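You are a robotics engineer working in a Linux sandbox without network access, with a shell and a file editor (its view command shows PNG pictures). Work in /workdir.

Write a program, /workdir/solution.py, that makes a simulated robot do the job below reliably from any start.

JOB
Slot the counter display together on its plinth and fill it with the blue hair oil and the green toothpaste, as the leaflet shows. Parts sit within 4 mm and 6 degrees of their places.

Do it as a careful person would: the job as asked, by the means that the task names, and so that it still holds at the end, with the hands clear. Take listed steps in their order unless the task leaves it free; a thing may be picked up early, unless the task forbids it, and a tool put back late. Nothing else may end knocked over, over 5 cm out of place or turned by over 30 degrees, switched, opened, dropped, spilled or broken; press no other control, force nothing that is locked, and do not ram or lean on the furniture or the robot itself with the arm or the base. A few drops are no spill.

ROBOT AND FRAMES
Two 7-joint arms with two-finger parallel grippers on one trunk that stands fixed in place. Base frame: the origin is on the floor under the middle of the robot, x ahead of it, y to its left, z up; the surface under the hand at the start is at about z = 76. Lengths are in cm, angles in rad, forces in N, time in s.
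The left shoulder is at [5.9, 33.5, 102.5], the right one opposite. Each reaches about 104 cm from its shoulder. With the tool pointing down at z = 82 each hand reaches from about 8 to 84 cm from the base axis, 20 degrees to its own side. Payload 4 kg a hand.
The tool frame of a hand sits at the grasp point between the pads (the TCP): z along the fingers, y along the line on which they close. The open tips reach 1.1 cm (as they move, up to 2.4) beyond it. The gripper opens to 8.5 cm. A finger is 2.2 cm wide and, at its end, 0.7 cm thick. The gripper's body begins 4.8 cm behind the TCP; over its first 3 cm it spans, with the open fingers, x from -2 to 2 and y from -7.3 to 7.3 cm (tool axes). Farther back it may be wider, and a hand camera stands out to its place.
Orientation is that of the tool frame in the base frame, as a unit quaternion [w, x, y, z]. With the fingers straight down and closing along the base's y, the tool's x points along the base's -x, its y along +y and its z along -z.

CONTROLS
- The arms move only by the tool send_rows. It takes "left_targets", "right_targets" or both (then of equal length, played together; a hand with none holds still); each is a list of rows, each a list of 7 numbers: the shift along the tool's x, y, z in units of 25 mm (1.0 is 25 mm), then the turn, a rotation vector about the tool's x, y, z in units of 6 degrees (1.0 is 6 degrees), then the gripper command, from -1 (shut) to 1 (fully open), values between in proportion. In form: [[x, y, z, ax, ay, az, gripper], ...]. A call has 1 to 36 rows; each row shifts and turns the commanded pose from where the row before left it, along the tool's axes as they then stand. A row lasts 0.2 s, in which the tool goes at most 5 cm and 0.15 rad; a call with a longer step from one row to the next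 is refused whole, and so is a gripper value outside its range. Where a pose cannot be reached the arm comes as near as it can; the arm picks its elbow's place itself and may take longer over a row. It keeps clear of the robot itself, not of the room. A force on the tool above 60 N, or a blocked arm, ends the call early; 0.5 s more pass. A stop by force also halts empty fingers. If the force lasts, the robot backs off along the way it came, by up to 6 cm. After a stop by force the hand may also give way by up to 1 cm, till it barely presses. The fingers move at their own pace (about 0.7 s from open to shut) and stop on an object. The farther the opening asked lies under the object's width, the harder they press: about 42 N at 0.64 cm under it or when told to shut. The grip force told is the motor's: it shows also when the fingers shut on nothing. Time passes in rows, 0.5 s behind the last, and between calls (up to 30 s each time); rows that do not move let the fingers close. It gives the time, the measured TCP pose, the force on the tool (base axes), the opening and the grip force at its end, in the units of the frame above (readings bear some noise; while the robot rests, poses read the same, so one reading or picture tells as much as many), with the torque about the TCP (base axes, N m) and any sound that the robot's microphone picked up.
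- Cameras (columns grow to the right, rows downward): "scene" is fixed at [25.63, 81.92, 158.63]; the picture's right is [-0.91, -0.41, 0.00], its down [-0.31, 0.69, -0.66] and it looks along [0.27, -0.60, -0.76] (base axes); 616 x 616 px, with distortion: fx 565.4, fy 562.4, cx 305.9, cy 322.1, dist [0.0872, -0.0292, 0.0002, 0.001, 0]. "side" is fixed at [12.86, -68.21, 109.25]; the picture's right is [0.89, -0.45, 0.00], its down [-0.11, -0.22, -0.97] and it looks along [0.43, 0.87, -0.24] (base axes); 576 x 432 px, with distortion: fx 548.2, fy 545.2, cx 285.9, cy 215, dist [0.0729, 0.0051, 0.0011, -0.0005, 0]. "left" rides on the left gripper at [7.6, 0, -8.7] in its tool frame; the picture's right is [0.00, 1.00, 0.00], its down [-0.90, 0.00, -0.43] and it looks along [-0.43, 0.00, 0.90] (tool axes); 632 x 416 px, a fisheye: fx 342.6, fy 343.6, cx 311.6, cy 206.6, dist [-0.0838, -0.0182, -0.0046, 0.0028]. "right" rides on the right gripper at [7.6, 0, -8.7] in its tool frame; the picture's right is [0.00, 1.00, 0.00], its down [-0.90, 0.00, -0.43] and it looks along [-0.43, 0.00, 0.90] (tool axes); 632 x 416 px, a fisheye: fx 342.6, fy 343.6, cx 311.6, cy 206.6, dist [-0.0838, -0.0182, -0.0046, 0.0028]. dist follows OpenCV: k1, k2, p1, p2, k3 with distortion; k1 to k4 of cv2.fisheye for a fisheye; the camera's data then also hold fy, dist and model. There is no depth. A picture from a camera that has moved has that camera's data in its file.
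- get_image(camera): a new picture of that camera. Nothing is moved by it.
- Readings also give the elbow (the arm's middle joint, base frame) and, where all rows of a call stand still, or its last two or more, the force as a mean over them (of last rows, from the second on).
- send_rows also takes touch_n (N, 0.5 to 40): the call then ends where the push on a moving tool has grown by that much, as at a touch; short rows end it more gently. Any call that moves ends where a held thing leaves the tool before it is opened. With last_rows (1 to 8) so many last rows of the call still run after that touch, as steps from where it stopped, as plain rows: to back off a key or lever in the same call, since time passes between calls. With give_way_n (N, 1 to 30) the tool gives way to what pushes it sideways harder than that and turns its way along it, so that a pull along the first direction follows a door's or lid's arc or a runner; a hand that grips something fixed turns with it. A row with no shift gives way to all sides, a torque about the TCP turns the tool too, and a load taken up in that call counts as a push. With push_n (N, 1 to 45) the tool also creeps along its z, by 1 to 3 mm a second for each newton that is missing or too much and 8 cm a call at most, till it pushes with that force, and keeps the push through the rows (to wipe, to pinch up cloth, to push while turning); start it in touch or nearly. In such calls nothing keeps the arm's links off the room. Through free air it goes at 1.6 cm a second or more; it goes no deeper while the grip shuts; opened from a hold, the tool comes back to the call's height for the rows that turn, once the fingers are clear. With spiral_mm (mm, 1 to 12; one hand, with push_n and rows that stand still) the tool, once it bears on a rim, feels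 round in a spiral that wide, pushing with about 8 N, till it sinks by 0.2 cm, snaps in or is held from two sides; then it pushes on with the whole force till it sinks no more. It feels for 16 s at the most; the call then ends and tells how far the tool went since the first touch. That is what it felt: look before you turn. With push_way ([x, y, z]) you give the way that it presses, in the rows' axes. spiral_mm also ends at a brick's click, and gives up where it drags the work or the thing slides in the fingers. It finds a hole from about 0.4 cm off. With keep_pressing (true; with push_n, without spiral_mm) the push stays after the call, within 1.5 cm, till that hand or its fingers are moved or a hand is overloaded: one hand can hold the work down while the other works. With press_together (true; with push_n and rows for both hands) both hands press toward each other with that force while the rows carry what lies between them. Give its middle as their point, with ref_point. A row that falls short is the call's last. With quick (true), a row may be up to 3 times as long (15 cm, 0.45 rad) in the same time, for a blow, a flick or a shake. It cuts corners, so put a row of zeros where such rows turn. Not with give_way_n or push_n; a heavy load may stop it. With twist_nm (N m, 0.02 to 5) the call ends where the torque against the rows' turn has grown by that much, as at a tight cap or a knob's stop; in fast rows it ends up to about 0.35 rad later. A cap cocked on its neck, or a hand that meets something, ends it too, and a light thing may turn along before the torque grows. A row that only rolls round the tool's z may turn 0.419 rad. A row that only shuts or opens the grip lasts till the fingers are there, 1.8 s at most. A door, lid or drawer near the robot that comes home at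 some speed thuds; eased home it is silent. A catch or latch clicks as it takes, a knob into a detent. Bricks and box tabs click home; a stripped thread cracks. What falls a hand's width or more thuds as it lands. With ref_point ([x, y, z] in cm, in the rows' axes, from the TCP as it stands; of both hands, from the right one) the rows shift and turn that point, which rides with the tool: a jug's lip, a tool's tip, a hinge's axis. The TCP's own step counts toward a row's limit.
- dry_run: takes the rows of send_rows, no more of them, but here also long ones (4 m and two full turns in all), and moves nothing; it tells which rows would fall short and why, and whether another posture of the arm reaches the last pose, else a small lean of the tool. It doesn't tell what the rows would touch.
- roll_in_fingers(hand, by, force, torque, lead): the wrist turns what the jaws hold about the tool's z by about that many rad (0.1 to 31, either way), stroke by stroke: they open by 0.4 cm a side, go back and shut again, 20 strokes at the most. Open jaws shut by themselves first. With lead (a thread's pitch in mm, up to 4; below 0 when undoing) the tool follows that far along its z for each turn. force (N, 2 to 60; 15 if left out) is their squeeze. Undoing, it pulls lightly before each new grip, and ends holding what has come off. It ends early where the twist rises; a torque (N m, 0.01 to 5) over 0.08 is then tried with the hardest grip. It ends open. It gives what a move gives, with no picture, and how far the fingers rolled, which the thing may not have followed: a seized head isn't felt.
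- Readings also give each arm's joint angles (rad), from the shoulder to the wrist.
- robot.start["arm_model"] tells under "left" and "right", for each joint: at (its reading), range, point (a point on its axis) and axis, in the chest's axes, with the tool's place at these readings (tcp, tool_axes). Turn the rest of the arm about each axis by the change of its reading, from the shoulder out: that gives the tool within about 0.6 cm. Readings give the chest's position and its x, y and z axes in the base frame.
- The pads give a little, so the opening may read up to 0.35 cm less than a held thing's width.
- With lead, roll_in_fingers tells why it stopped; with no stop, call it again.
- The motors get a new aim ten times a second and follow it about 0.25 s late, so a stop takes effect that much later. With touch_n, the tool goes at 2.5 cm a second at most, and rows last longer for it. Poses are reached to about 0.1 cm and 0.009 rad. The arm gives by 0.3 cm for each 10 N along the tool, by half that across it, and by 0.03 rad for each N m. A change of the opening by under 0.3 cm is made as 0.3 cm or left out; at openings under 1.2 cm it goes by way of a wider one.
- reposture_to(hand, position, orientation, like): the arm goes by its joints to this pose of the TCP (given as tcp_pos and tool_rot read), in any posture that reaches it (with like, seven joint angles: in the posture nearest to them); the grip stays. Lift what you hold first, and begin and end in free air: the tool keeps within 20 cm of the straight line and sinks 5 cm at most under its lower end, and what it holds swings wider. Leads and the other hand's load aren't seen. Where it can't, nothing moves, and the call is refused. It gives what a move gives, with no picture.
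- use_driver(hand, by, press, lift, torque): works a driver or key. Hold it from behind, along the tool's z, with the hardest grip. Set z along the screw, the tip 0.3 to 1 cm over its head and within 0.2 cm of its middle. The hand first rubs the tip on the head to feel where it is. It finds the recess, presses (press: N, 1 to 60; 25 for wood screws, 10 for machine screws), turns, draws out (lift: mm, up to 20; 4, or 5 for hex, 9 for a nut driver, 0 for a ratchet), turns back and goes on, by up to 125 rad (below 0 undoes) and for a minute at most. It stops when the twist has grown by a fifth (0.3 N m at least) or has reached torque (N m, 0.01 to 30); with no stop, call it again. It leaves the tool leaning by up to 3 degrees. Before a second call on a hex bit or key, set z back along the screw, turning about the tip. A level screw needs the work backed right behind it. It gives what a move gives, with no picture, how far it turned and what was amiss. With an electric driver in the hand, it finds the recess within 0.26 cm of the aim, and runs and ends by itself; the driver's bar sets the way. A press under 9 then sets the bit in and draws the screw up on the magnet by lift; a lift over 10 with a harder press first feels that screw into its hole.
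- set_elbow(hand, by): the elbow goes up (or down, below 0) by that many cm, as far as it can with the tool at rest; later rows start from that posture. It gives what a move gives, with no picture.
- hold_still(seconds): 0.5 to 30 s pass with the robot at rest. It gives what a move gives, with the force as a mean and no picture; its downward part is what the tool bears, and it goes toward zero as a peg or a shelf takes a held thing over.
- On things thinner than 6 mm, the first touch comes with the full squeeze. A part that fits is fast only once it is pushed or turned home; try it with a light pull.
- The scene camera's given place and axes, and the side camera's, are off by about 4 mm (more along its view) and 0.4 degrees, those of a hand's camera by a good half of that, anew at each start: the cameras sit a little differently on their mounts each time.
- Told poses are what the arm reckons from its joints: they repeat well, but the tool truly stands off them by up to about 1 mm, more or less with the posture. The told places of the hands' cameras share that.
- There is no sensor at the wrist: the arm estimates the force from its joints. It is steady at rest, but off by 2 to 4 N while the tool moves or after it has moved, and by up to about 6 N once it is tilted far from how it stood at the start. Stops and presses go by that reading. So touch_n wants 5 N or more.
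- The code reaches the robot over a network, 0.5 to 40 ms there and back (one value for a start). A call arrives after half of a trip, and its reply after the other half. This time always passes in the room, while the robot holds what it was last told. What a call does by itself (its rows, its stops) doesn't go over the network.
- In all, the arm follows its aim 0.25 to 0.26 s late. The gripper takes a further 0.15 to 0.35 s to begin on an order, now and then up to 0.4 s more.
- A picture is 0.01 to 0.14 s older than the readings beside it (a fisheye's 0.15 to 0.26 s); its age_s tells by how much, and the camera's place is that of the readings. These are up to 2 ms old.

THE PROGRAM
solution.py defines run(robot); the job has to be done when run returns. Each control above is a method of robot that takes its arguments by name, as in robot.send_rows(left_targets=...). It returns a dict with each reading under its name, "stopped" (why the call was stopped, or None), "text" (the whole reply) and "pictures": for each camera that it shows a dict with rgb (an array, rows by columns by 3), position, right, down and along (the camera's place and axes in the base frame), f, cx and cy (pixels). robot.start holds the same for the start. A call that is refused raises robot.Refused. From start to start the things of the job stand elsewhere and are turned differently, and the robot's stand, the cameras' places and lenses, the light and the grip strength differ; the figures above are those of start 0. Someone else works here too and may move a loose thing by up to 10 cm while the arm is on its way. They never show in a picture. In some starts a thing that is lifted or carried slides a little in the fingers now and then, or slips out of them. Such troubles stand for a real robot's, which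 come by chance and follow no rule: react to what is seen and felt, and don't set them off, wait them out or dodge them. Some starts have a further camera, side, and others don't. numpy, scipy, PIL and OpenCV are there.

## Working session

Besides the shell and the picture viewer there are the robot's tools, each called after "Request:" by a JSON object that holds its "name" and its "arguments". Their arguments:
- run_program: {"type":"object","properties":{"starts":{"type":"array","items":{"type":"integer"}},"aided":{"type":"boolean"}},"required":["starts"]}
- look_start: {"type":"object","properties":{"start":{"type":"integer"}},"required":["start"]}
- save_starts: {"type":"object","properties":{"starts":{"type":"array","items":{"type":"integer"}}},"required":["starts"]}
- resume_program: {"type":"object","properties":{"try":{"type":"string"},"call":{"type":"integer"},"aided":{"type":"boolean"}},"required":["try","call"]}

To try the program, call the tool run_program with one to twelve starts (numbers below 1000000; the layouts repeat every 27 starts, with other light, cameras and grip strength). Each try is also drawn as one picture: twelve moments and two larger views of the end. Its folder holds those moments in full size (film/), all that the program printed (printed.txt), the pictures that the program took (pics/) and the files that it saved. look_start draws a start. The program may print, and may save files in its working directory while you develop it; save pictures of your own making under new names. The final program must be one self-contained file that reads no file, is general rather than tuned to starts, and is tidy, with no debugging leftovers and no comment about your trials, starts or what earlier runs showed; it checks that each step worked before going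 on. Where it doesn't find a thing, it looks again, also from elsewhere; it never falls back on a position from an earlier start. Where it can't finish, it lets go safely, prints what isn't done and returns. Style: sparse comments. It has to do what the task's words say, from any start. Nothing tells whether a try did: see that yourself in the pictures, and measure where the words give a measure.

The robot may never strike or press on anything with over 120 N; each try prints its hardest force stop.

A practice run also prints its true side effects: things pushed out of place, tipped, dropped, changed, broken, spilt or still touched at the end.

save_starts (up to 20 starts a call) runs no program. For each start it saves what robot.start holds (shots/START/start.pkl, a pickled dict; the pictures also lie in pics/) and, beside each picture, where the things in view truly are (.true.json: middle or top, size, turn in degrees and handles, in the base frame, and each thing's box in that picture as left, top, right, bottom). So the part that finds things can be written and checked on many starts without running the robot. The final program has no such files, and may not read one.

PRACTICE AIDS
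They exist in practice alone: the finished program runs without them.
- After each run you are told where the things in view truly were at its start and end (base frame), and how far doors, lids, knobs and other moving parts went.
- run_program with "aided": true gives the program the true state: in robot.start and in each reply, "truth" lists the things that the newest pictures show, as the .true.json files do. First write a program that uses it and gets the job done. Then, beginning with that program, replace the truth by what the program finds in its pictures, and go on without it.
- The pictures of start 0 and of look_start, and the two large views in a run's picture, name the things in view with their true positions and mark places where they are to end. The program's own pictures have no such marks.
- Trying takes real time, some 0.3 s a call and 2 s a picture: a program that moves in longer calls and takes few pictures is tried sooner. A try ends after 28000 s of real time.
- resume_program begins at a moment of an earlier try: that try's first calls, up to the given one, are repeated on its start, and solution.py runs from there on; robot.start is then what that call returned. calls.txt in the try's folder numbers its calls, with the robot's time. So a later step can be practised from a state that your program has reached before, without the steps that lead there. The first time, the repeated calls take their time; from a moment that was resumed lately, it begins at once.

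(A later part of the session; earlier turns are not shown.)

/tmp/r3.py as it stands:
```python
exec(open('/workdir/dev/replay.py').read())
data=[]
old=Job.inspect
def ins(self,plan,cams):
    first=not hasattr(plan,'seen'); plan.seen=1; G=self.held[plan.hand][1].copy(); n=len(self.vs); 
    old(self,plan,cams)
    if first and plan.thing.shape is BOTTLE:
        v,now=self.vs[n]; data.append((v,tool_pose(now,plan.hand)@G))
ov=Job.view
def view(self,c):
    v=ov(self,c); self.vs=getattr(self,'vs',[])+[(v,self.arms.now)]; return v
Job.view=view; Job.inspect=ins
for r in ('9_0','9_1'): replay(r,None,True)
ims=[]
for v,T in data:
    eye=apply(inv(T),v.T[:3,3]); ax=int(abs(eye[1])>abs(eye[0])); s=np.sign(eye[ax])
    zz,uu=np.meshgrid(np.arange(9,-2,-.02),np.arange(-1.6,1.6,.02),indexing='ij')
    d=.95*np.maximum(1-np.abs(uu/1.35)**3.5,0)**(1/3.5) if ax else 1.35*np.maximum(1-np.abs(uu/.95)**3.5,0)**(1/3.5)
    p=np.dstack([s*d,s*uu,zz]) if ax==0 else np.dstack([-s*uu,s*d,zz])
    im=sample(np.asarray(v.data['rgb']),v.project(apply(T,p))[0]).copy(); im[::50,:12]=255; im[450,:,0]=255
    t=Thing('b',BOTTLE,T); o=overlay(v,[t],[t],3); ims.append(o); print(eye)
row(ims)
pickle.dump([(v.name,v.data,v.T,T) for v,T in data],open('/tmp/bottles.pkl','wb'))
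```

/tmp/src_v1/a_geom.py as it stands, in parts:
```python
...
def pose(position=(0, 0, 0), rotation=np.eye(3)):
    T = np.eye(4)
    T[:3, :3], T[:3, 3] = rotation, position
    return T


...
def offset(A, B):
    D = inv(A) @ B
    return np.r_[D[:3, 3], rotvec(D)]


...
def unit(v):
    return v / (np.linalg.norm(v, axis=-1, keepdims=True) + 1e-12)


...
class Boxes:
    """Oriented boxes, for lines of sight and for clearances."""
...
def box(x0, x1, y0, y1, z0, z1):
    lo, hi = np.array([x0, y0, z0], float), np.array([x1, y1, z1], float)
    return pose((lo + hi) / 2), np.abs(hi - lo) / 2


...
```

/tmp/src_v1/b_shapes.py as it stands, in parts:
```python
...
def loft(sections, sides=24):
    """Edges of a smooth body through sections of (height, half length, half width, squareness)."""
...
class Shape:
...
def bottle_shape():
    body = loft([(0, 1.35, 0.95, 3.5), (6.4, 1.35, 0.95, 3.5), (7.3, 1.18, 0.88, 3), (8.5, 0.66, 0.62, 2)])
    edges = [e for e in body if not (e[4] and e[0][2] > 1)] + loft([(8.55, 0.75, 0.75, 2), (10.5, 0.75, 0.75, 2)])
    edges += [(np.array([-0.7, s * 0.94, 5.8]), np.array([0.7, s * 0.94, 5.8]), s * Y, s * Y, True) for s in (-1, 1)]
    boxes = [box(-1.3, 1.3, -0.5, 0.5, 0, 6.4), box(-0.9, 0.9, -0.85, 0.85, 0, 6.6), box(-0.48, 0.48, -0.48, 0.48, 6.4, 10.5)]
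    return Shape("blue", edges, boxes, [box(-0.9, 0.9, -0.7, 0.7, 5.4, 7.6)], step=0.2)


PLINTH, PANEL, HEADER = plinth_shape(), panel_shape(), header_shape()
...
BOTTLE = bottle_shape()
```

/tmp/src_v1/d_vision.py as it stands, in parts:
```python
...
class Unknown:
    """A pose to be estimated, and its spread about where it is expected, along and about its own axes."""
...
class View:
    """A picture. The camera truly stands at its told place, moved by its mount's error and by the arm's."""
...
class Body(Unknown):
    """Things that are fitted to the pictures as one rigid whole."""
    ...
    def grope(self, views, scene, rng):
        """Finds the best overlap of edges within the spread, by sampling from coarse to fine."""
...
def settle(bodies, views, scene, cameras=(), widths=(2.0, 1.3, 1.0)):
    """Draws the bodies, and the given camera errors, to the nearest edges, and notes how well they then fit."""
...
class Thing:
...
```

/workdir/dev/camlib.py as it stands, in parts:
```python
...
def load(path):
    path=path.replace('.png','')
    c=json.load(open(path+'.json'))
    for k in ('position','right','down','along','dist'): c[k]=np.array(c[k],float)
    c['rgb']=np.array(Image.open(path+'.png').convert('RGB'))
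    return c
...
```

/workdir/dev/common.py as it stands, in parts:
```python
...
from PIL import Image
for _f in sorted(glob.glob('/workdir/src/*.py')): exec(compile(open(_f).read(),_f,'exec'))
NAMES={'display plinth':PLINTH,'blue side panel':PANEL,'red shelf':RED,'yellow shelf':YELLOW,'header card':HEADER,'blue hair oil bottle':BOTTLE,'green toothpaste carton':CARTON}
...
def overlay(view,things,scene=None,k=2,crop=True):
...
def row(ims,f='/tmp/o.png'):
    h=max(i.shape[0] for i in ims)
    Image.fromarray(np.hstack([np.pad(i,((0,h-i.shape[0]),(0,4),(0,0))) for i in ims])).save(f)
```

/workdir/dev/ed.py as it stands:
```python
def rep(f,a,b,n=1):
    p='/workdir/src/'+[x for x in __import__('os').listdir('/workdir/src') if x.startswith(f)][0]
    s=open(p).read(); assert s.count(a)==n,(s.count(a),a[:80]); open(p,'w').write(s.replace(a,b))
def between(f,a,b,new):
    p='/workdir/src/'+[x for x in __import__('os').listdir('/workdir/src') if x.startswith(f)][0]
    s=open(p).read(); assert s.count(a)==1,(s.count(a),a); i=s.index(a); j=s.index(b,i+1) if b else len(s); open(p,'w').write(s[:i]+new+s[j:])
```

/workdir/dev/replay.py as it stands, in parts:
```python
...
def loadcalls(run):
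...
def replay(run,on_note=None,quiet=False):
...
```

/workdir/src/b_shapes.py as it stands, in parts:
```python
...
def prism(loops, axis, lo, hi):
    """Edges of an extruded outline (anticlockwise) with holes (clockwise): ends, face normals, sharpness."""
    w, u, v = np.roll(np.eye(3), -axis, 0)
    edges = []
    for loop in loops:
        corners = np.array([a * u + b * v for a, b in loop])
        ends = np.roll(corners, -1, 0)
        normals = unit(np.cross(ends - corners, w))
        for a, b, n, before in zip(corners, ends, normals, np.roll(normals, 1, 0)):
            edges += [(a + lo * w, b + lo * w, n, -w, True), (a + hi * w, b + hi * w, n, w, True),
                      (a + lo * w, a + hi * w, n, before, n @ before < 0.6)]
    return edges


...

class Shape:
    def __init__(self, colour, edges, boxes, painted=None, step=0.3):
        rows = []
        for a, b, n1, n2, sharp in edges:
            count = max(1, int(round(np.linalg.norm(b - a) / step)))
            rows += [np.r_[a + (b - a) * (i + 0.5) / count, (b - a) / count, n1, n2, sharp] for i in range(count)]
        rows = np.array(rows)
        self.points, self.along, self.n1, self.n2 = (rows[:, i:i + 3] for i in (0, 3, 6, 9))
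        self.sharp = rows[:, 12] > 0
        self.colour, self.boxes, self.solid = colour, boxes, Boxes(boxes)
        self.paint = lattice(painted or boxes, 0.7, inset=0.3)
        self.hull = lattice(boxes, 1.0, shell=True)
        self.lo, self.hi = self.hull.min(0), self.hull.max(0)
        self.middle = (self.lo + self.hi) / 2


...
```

View /tmp/o.png

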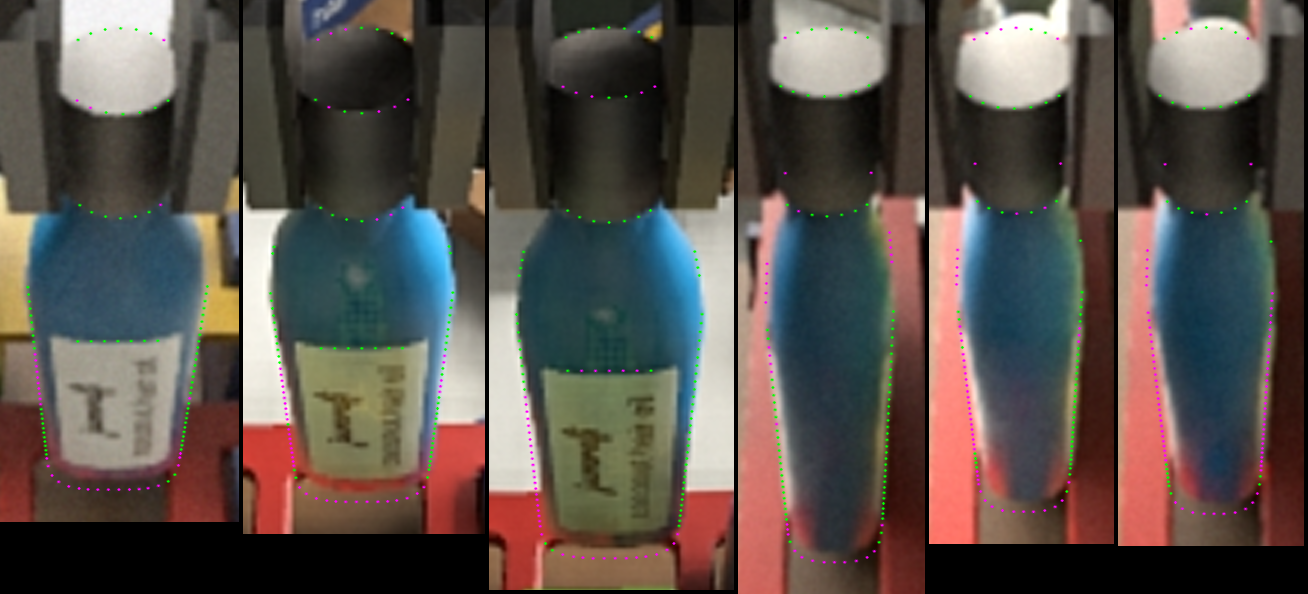

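```bash
cd /workdir && cat > /tmp/e.py <<'E'
exec(open('/workdir/dev/ed.py').read())
between('b','def bottle_shape','PLINTH, PANEL, HEADER =','''def bottle_shape():
    body = loft([(0, 1.1, 0.72, 3), (0.55, 1.33, 0.93, 3.5), (6.4, 1.33, 0.93, 3.5), (7.3, 1.18, 0.86, 3), (8.5, 0.66, 0.62, 2)])
    edges = [(*edge[:4], False) for edge in body if not edge[4] or edge[0][2] < 1]
    edges += loft([(8.55, 0.75, 0.75, 2), (10.5, 0.75, 0.75, 2)])
    label = [(x, 0.95 * (1 - abs(x / 1.33) ** 4) ** 0.25, z) for z, s in ((0.85, 1), (5.75, -1)) for x in np.linspace(-s, s, 5)]
    for s in (-1, 1):
        corners = np.array(label) * [1, s, 1]
        edges += [(a, b, s * Y, s * Y, True) for a, b in zip(corners, np.roll(corners, 1, 0))]
    boxes = [box(-1.3, 1.3, -0.4, 0.4, 0.6, 6.4), box(-0.9, 0.9, -0.82, 0.82, 0.5, 6.6), box(-0.48, 0.48, -0.48, 0.48, 0, 10.5)]
    return Shape("blue", edges, boxes, [box(-0.9, 0.9, -0.7, 0.7, 5.4, 7.6)], step=0.2)


''')
E
python3 /tmp/e.py && python3 /tmp/r3.py
```

```text
-> Done('diverged at 359: hold_still vs send_rows')
-> Done('diverged at 140: send_rows vs hold_still')
[-0.287 -8.806 19.038]
```

View /tmp/o.png

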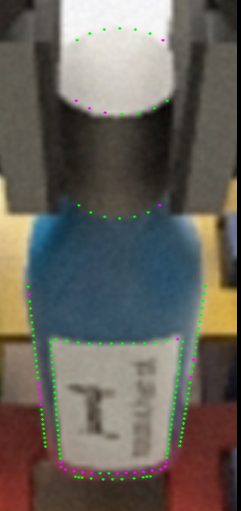

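```bash
cd /workdir && sed -i "s#glob.glob('/workdir/src/\*.py')#glob.glob(__import__('os').environ.get('SRC','/workdir/src')+'/*.py')#" dev/common.py && SRC=/tmp/src_v1 python3 /tmp/r3.py >/dev/null && cat > /tmp/e.py <<'E'
exec(open('/workdir/dev/ed.py').read())
between('b','    edges = []\n    for k, (low, high) in','class Shape','''    normals = [unit(np.cross(np.roll(low, -1, 0) - low, high - low)) for low, high in zip(rings, rings[1:])]
    edges = [(low[i], high[i], n[i], n[i - 1], False) for low, high, n in zip(rings, rings[1:], normals) for i in range(sides)]
    for ring, below, above in zip(rings, [[-Z] * sides] + normals, normals + [[Z] * sides]):
        edges += [(ring[i - 1], ring[i], below[i - 1], above[i - 1], below[i - 1] @ above[i - 1] < 0.2) for i in range(sides)]
    return edges


''')
between('b','    body = loft([(0, 1.1','    label = [','''    body = loft([(0, 1.08, 0.7, 3), (0.5, 1.33, 0.93, 3.5), (6.4, 1.33, 0.93, 3.5), (7.3, 1.18, 0.86, 3), (8.5, 0.66, 0.62, 2)])
    edges = [edge for edge in body if edge[0][2] < 8] + loft([(8.55, 0.75, 0.75, 2), (10.5, 0.75, 0.75, 2)])
''')
rep('b','((0.85, 1), (5.75, -1))','((0.7, 1), (5.75, -1))')
E
python3 /tmp/e.py; cat > /tmp/r4.py <<'E'
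exec(open('/workdir/dev/replay.py').read())
now=loadcalls('9_3')[0][2]; ims=[]
for name,data,VT,T in pickle.load(open('/tmp/bottles.pkl','rb')):
    v=View(name,data,Unknown(np.eye(4),np.ones(6)),now); v.told=VT; v.robot=Boxes([]); t=Thing('b',BOTTLE,T)
    ims.append(overlay(v,[t],[t],3))
    b=Body([t],[.06,.06,.04,.015,.015,.01],T@pose((0,0,9.3))); b.grope([v],[t],np.random.default_rng(0)); settle([b],[v],[t]); print(offset(b.expected,b.T)*[1,1,1,57,57,57],b.support,b.backing)
row(ims)
E
python3 /tmp/r4.py
```

```text
[-0.068  0.014 -0.003  1.302 -0.753 -0.14 ] 0.6312058388682467 [0.666 0.698 0.672 0.754 0.778 0.82 ]
[-0.046  0.036  0.008 -0.265 -0.759 -0.083] 0.650994884346253 [0.634 0.722 0.692 0.773 0.792 0.848]
[-0.039 -0.002 -0.01  -0.144 -0.783  0.051] 0.7086643231151348 [0.699 0.692 0.658 0.682 0.835 0.831]
[-0.011  0.046  0.007 -0.255 -0.336 -0.033] 0.6462440279070056 [0.722 0.617 0.686 0.798 0.826 0.742]
[ 0.019 -0.013  0.003 -0.454  0.05   0.114] 0.7239731553680816 [0.713 0.737 0.683 0.815 0.799 0.771]
[ 0.025 -0.037  0.003 -0.539 -0.108  0.179] 0.6750100717397614 [0.723 0.671 0.72  0.801 0.792 0.751]
```

View /tmp/o.png

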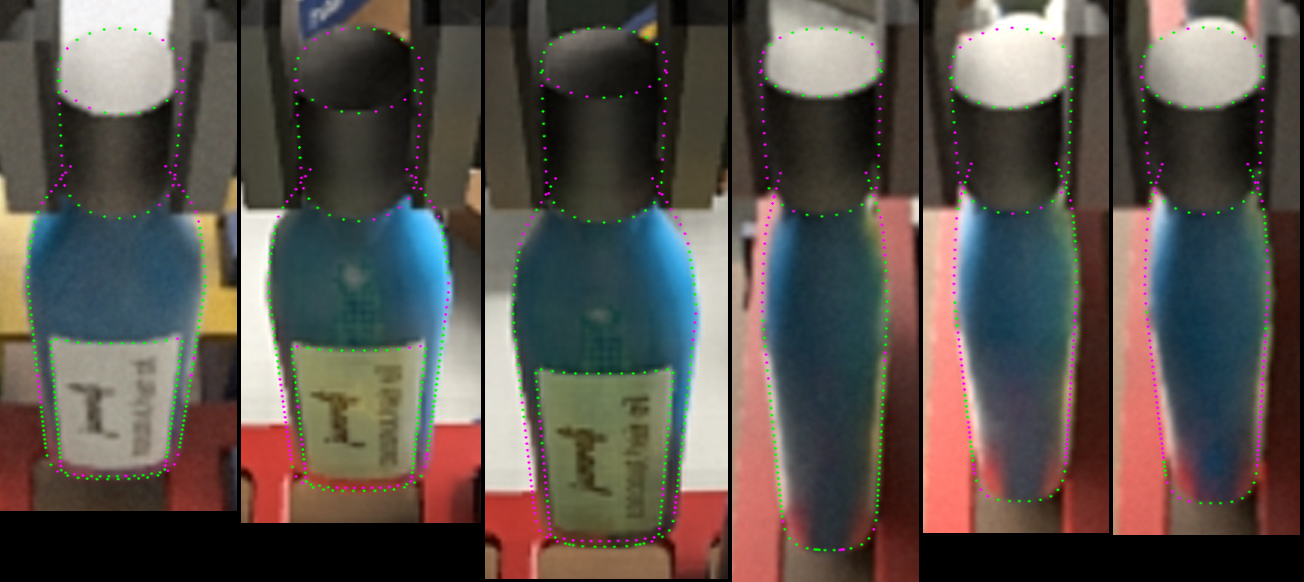

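```bash
cd /workdir && for v in "0.95 0.9 5.75" "0.92 0.9 5.75" "0.92 1.0 5.75" "0.9 0.9 5.7" "0.88 0.85 5.7"; do set -- $v; sed -i -E "s/label = \[\(x, [0-9.]+ \*/label = [(x, $1 */; s/in \(\([0-9.]+, 1\), \([0-9.]+, -1\)\)/in (($2, 1), ($3, -1))/" src/b_shapes.py; echo $v; python3 /tmp/r4.py | head -n 3 | cut -c1-52; done
```

```text
0.95 0.9 5.75
[-0.063  0.017 -0.013  0.129 -0.605 -0.025] 0.663555
[-0.05   0.033  0.009  0.037 -0.799 -0.085] 0.642779
[-0.039 -0.002 -0.009 -0.008 -0.776  0.07 ] 0.709312
0.92 0.9 5.75
[-0.062  0.008 -0.011  0.142 -0.59  -0.025] 0.661404
[-0.047  0.026  0.013  0.012 -0.773 -0.091] 0.647194
[-0.039 -0.01  -0.005 -0.01  -0.772  0.067] 0.706817
0.92 1.0 5.75
[-0.063  0.008 -0.011  0.069 -0.607 -0.043] 0.666191
[-0.048  0.027  0.012 -0.094 -0.78  -0.094] 0.655457
[-0.04  -0.01  -0.006 -0.063 -0.784  0.059] 0.708270
0.9 0.9 5.7
[-0.062  0.009 -0.01   0.107 -0.597 -0.029] 0.663090
[-0.046  0.027  0.012 -0.006 -0.762 -0.091] 0.647046
[-0.039 -0.007 -0.006  0.004 -0.77   0.063] 0.706951
0.88 0.85 5.7
[-0.062  0.005 -0.009  0.112 -0.6   -0.031] 0.663649
[-0.047  0.024  0.014 -0.031 -0.761 -0.089] 0.650103
[-0.04  -0.012 -0.005 -0.003 -0.787  0.062] 0.707322
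```

```bash
cd /workdir && sed -i 's/edges = \[edge for edge in body if edge\[0\]\[2\] < 8\] + loft/edges = [edge for edge in body if edge[0][2] < 8 and (edge[1][2] > 1 or abs(edge[3][1]) < 0.75)]\n    edges += loft/' src/b_shapes.py && for v in "0.95 0.9 5.75" "0.92 1.0 5.75" "0.92 1.15 5.75" "0.9 0.9 5.7"; do set -- $v; sed -i -E "s/label = \[\(x, [0-9.]+ \*/label = [(x, $1 */; s/in \(\([0-9.]+, 1\), \([0-9.]+, -1\)\)/in (($2, 1), ($3, -1))/" src/b_shapes.py; echo $v; python3 /tmp/r4.py | head -n 4 | cut -c1-52; done
```

```text
0.95 0.9 5.75
[-0.062  0.011 -0.009  0.503 -0.596 -0.042] 0.637503
[-0.051  0.028  0.016  0.469 -0.807 -0.099] 0.631615
[-0.039 -0.009 -0.002  0.56  -0.789  0.024] 0.698322
[-0.011  0.046  0.007 -0.265 -0.362 -0.026] 0.643578
0.92 1.0 5.75
[-0.062  0.007 -0.011  0.114 -0.597 -0.049] 0.634637
[-0.05   0.026  0.013  0.107 -0.801 -0.088] 0.632053
[-0.04  -0.013 -0.004  0.135 -0.791  0.034] 0.698518
[-0.011  0.046  0.007 -0.265 -0.362 -0.026] 0.643578
0.92 1.15 5.75
[-0.065  0.011 -0.013 -0.183 -0.644 -0.069] 0.643271
[-0.044  0.025  0.013 -0.189 -0.736 -0.069] 0.611525
[-0.039 -0.011 -0.007 -0.313 -0.782  0.047] 0.681040
[-0.011  0.046  0.007 -0.265 -0.362 -0.026] 0.643578
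0.9 0.9 5.7
[-0.062  0.007 -0.009  0.238 -0.589 -0.037] 0.632026
[-0.047  0.025  0.016  0.229 -0.773 -0.097] 0.631223
[-0.039 -0.011 -0.002  0.307 -0.789  0.025] 0.698849
[-0.011  0.046  0.007 -0.265 -0.362 -0.026] 0.643578
```

```bash
cd /workdir && sed -i -E "s/label = \[\(x, [0-9.]+ \*/label = [(x, 0.92 */; s/in \(\([0-9.]+, 1\), \([0-9.]+, -1\)\)/in ((1.05, 1), (5.75, -1))/" src/b_shapes.py && python3 /tmp/r4.py | cut -c1-52 && sed -n '/^def bottle_shape/,/^PLINTH/p' src/b_shapes.py
```

```text
[-0.064  0.008 -0.011  0.004 -0.628 -0.067] 0.642137
[-0.05   0.026  0.013  0.002 -0.8   -0.094] 0.629624
[-0.04  -0.013 -0.005 -0.012 -0.799  0.037] 0.697551
[-0.011  0.046  0.007 -0.265 -0.362 -0.026] 0.643578
[ 0.02  -0.013  0.002 -0.461  0.062  0.111] 0.728609
[ 0.025 -0.039  0.003 -0.488 -0.084  0.172] 0.682872
def bottle_shape():
    body = loft([(0, 1.08, 0.7, 3), (0.5, 1.33, 0.93, 3.5), (6.4, 1.33, 0.93, 3.5), (7.3, 1.18, 0.86, 3), (8.5, 0.66, 0.62, 2)])
    edges = [edge for edge in body if edge[0][2] < 8 and (edge[1][2] > 1 or abs(edge[3][1]) < 0.75)]
    edges += loft([(8.55, 0.75, 0.75, 2), (10.5, 0.75, 0.75, 2)])
    label = [(x, 0.92 * (1 - abs(x / 1.33) ** 4) ** 0.25, z) for z, s in ((1.05, 1), (5.75, -1)) for x in np.linspace(-s, s, 5)]
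    for s in (-1, 1):
        corners = np.array(label) * [1, s, 1]
        edges += [(a, b, s * Y, s * Y, True) for a, b in zip(corners, np.roll(corners, 1, 0))]
    boxes = [box(-1.3, 1.3, -0.4, 0.4, 0.6, 6.4), box(-0.9, 0.9, -0.82, 0.82, 0.5, 6.6), box(-0.48, 0.48, -0.48, 0.48, 0, 10.5)]
    return Shape("blue", edges, boxes, [box(-0.9, 0.9, -0.7, 0.7, 5.4, 7.6)], step=0.2)


PLINTH, PANEL, HEADER = plinth_shape(), panel_shape(), header_shape()
```

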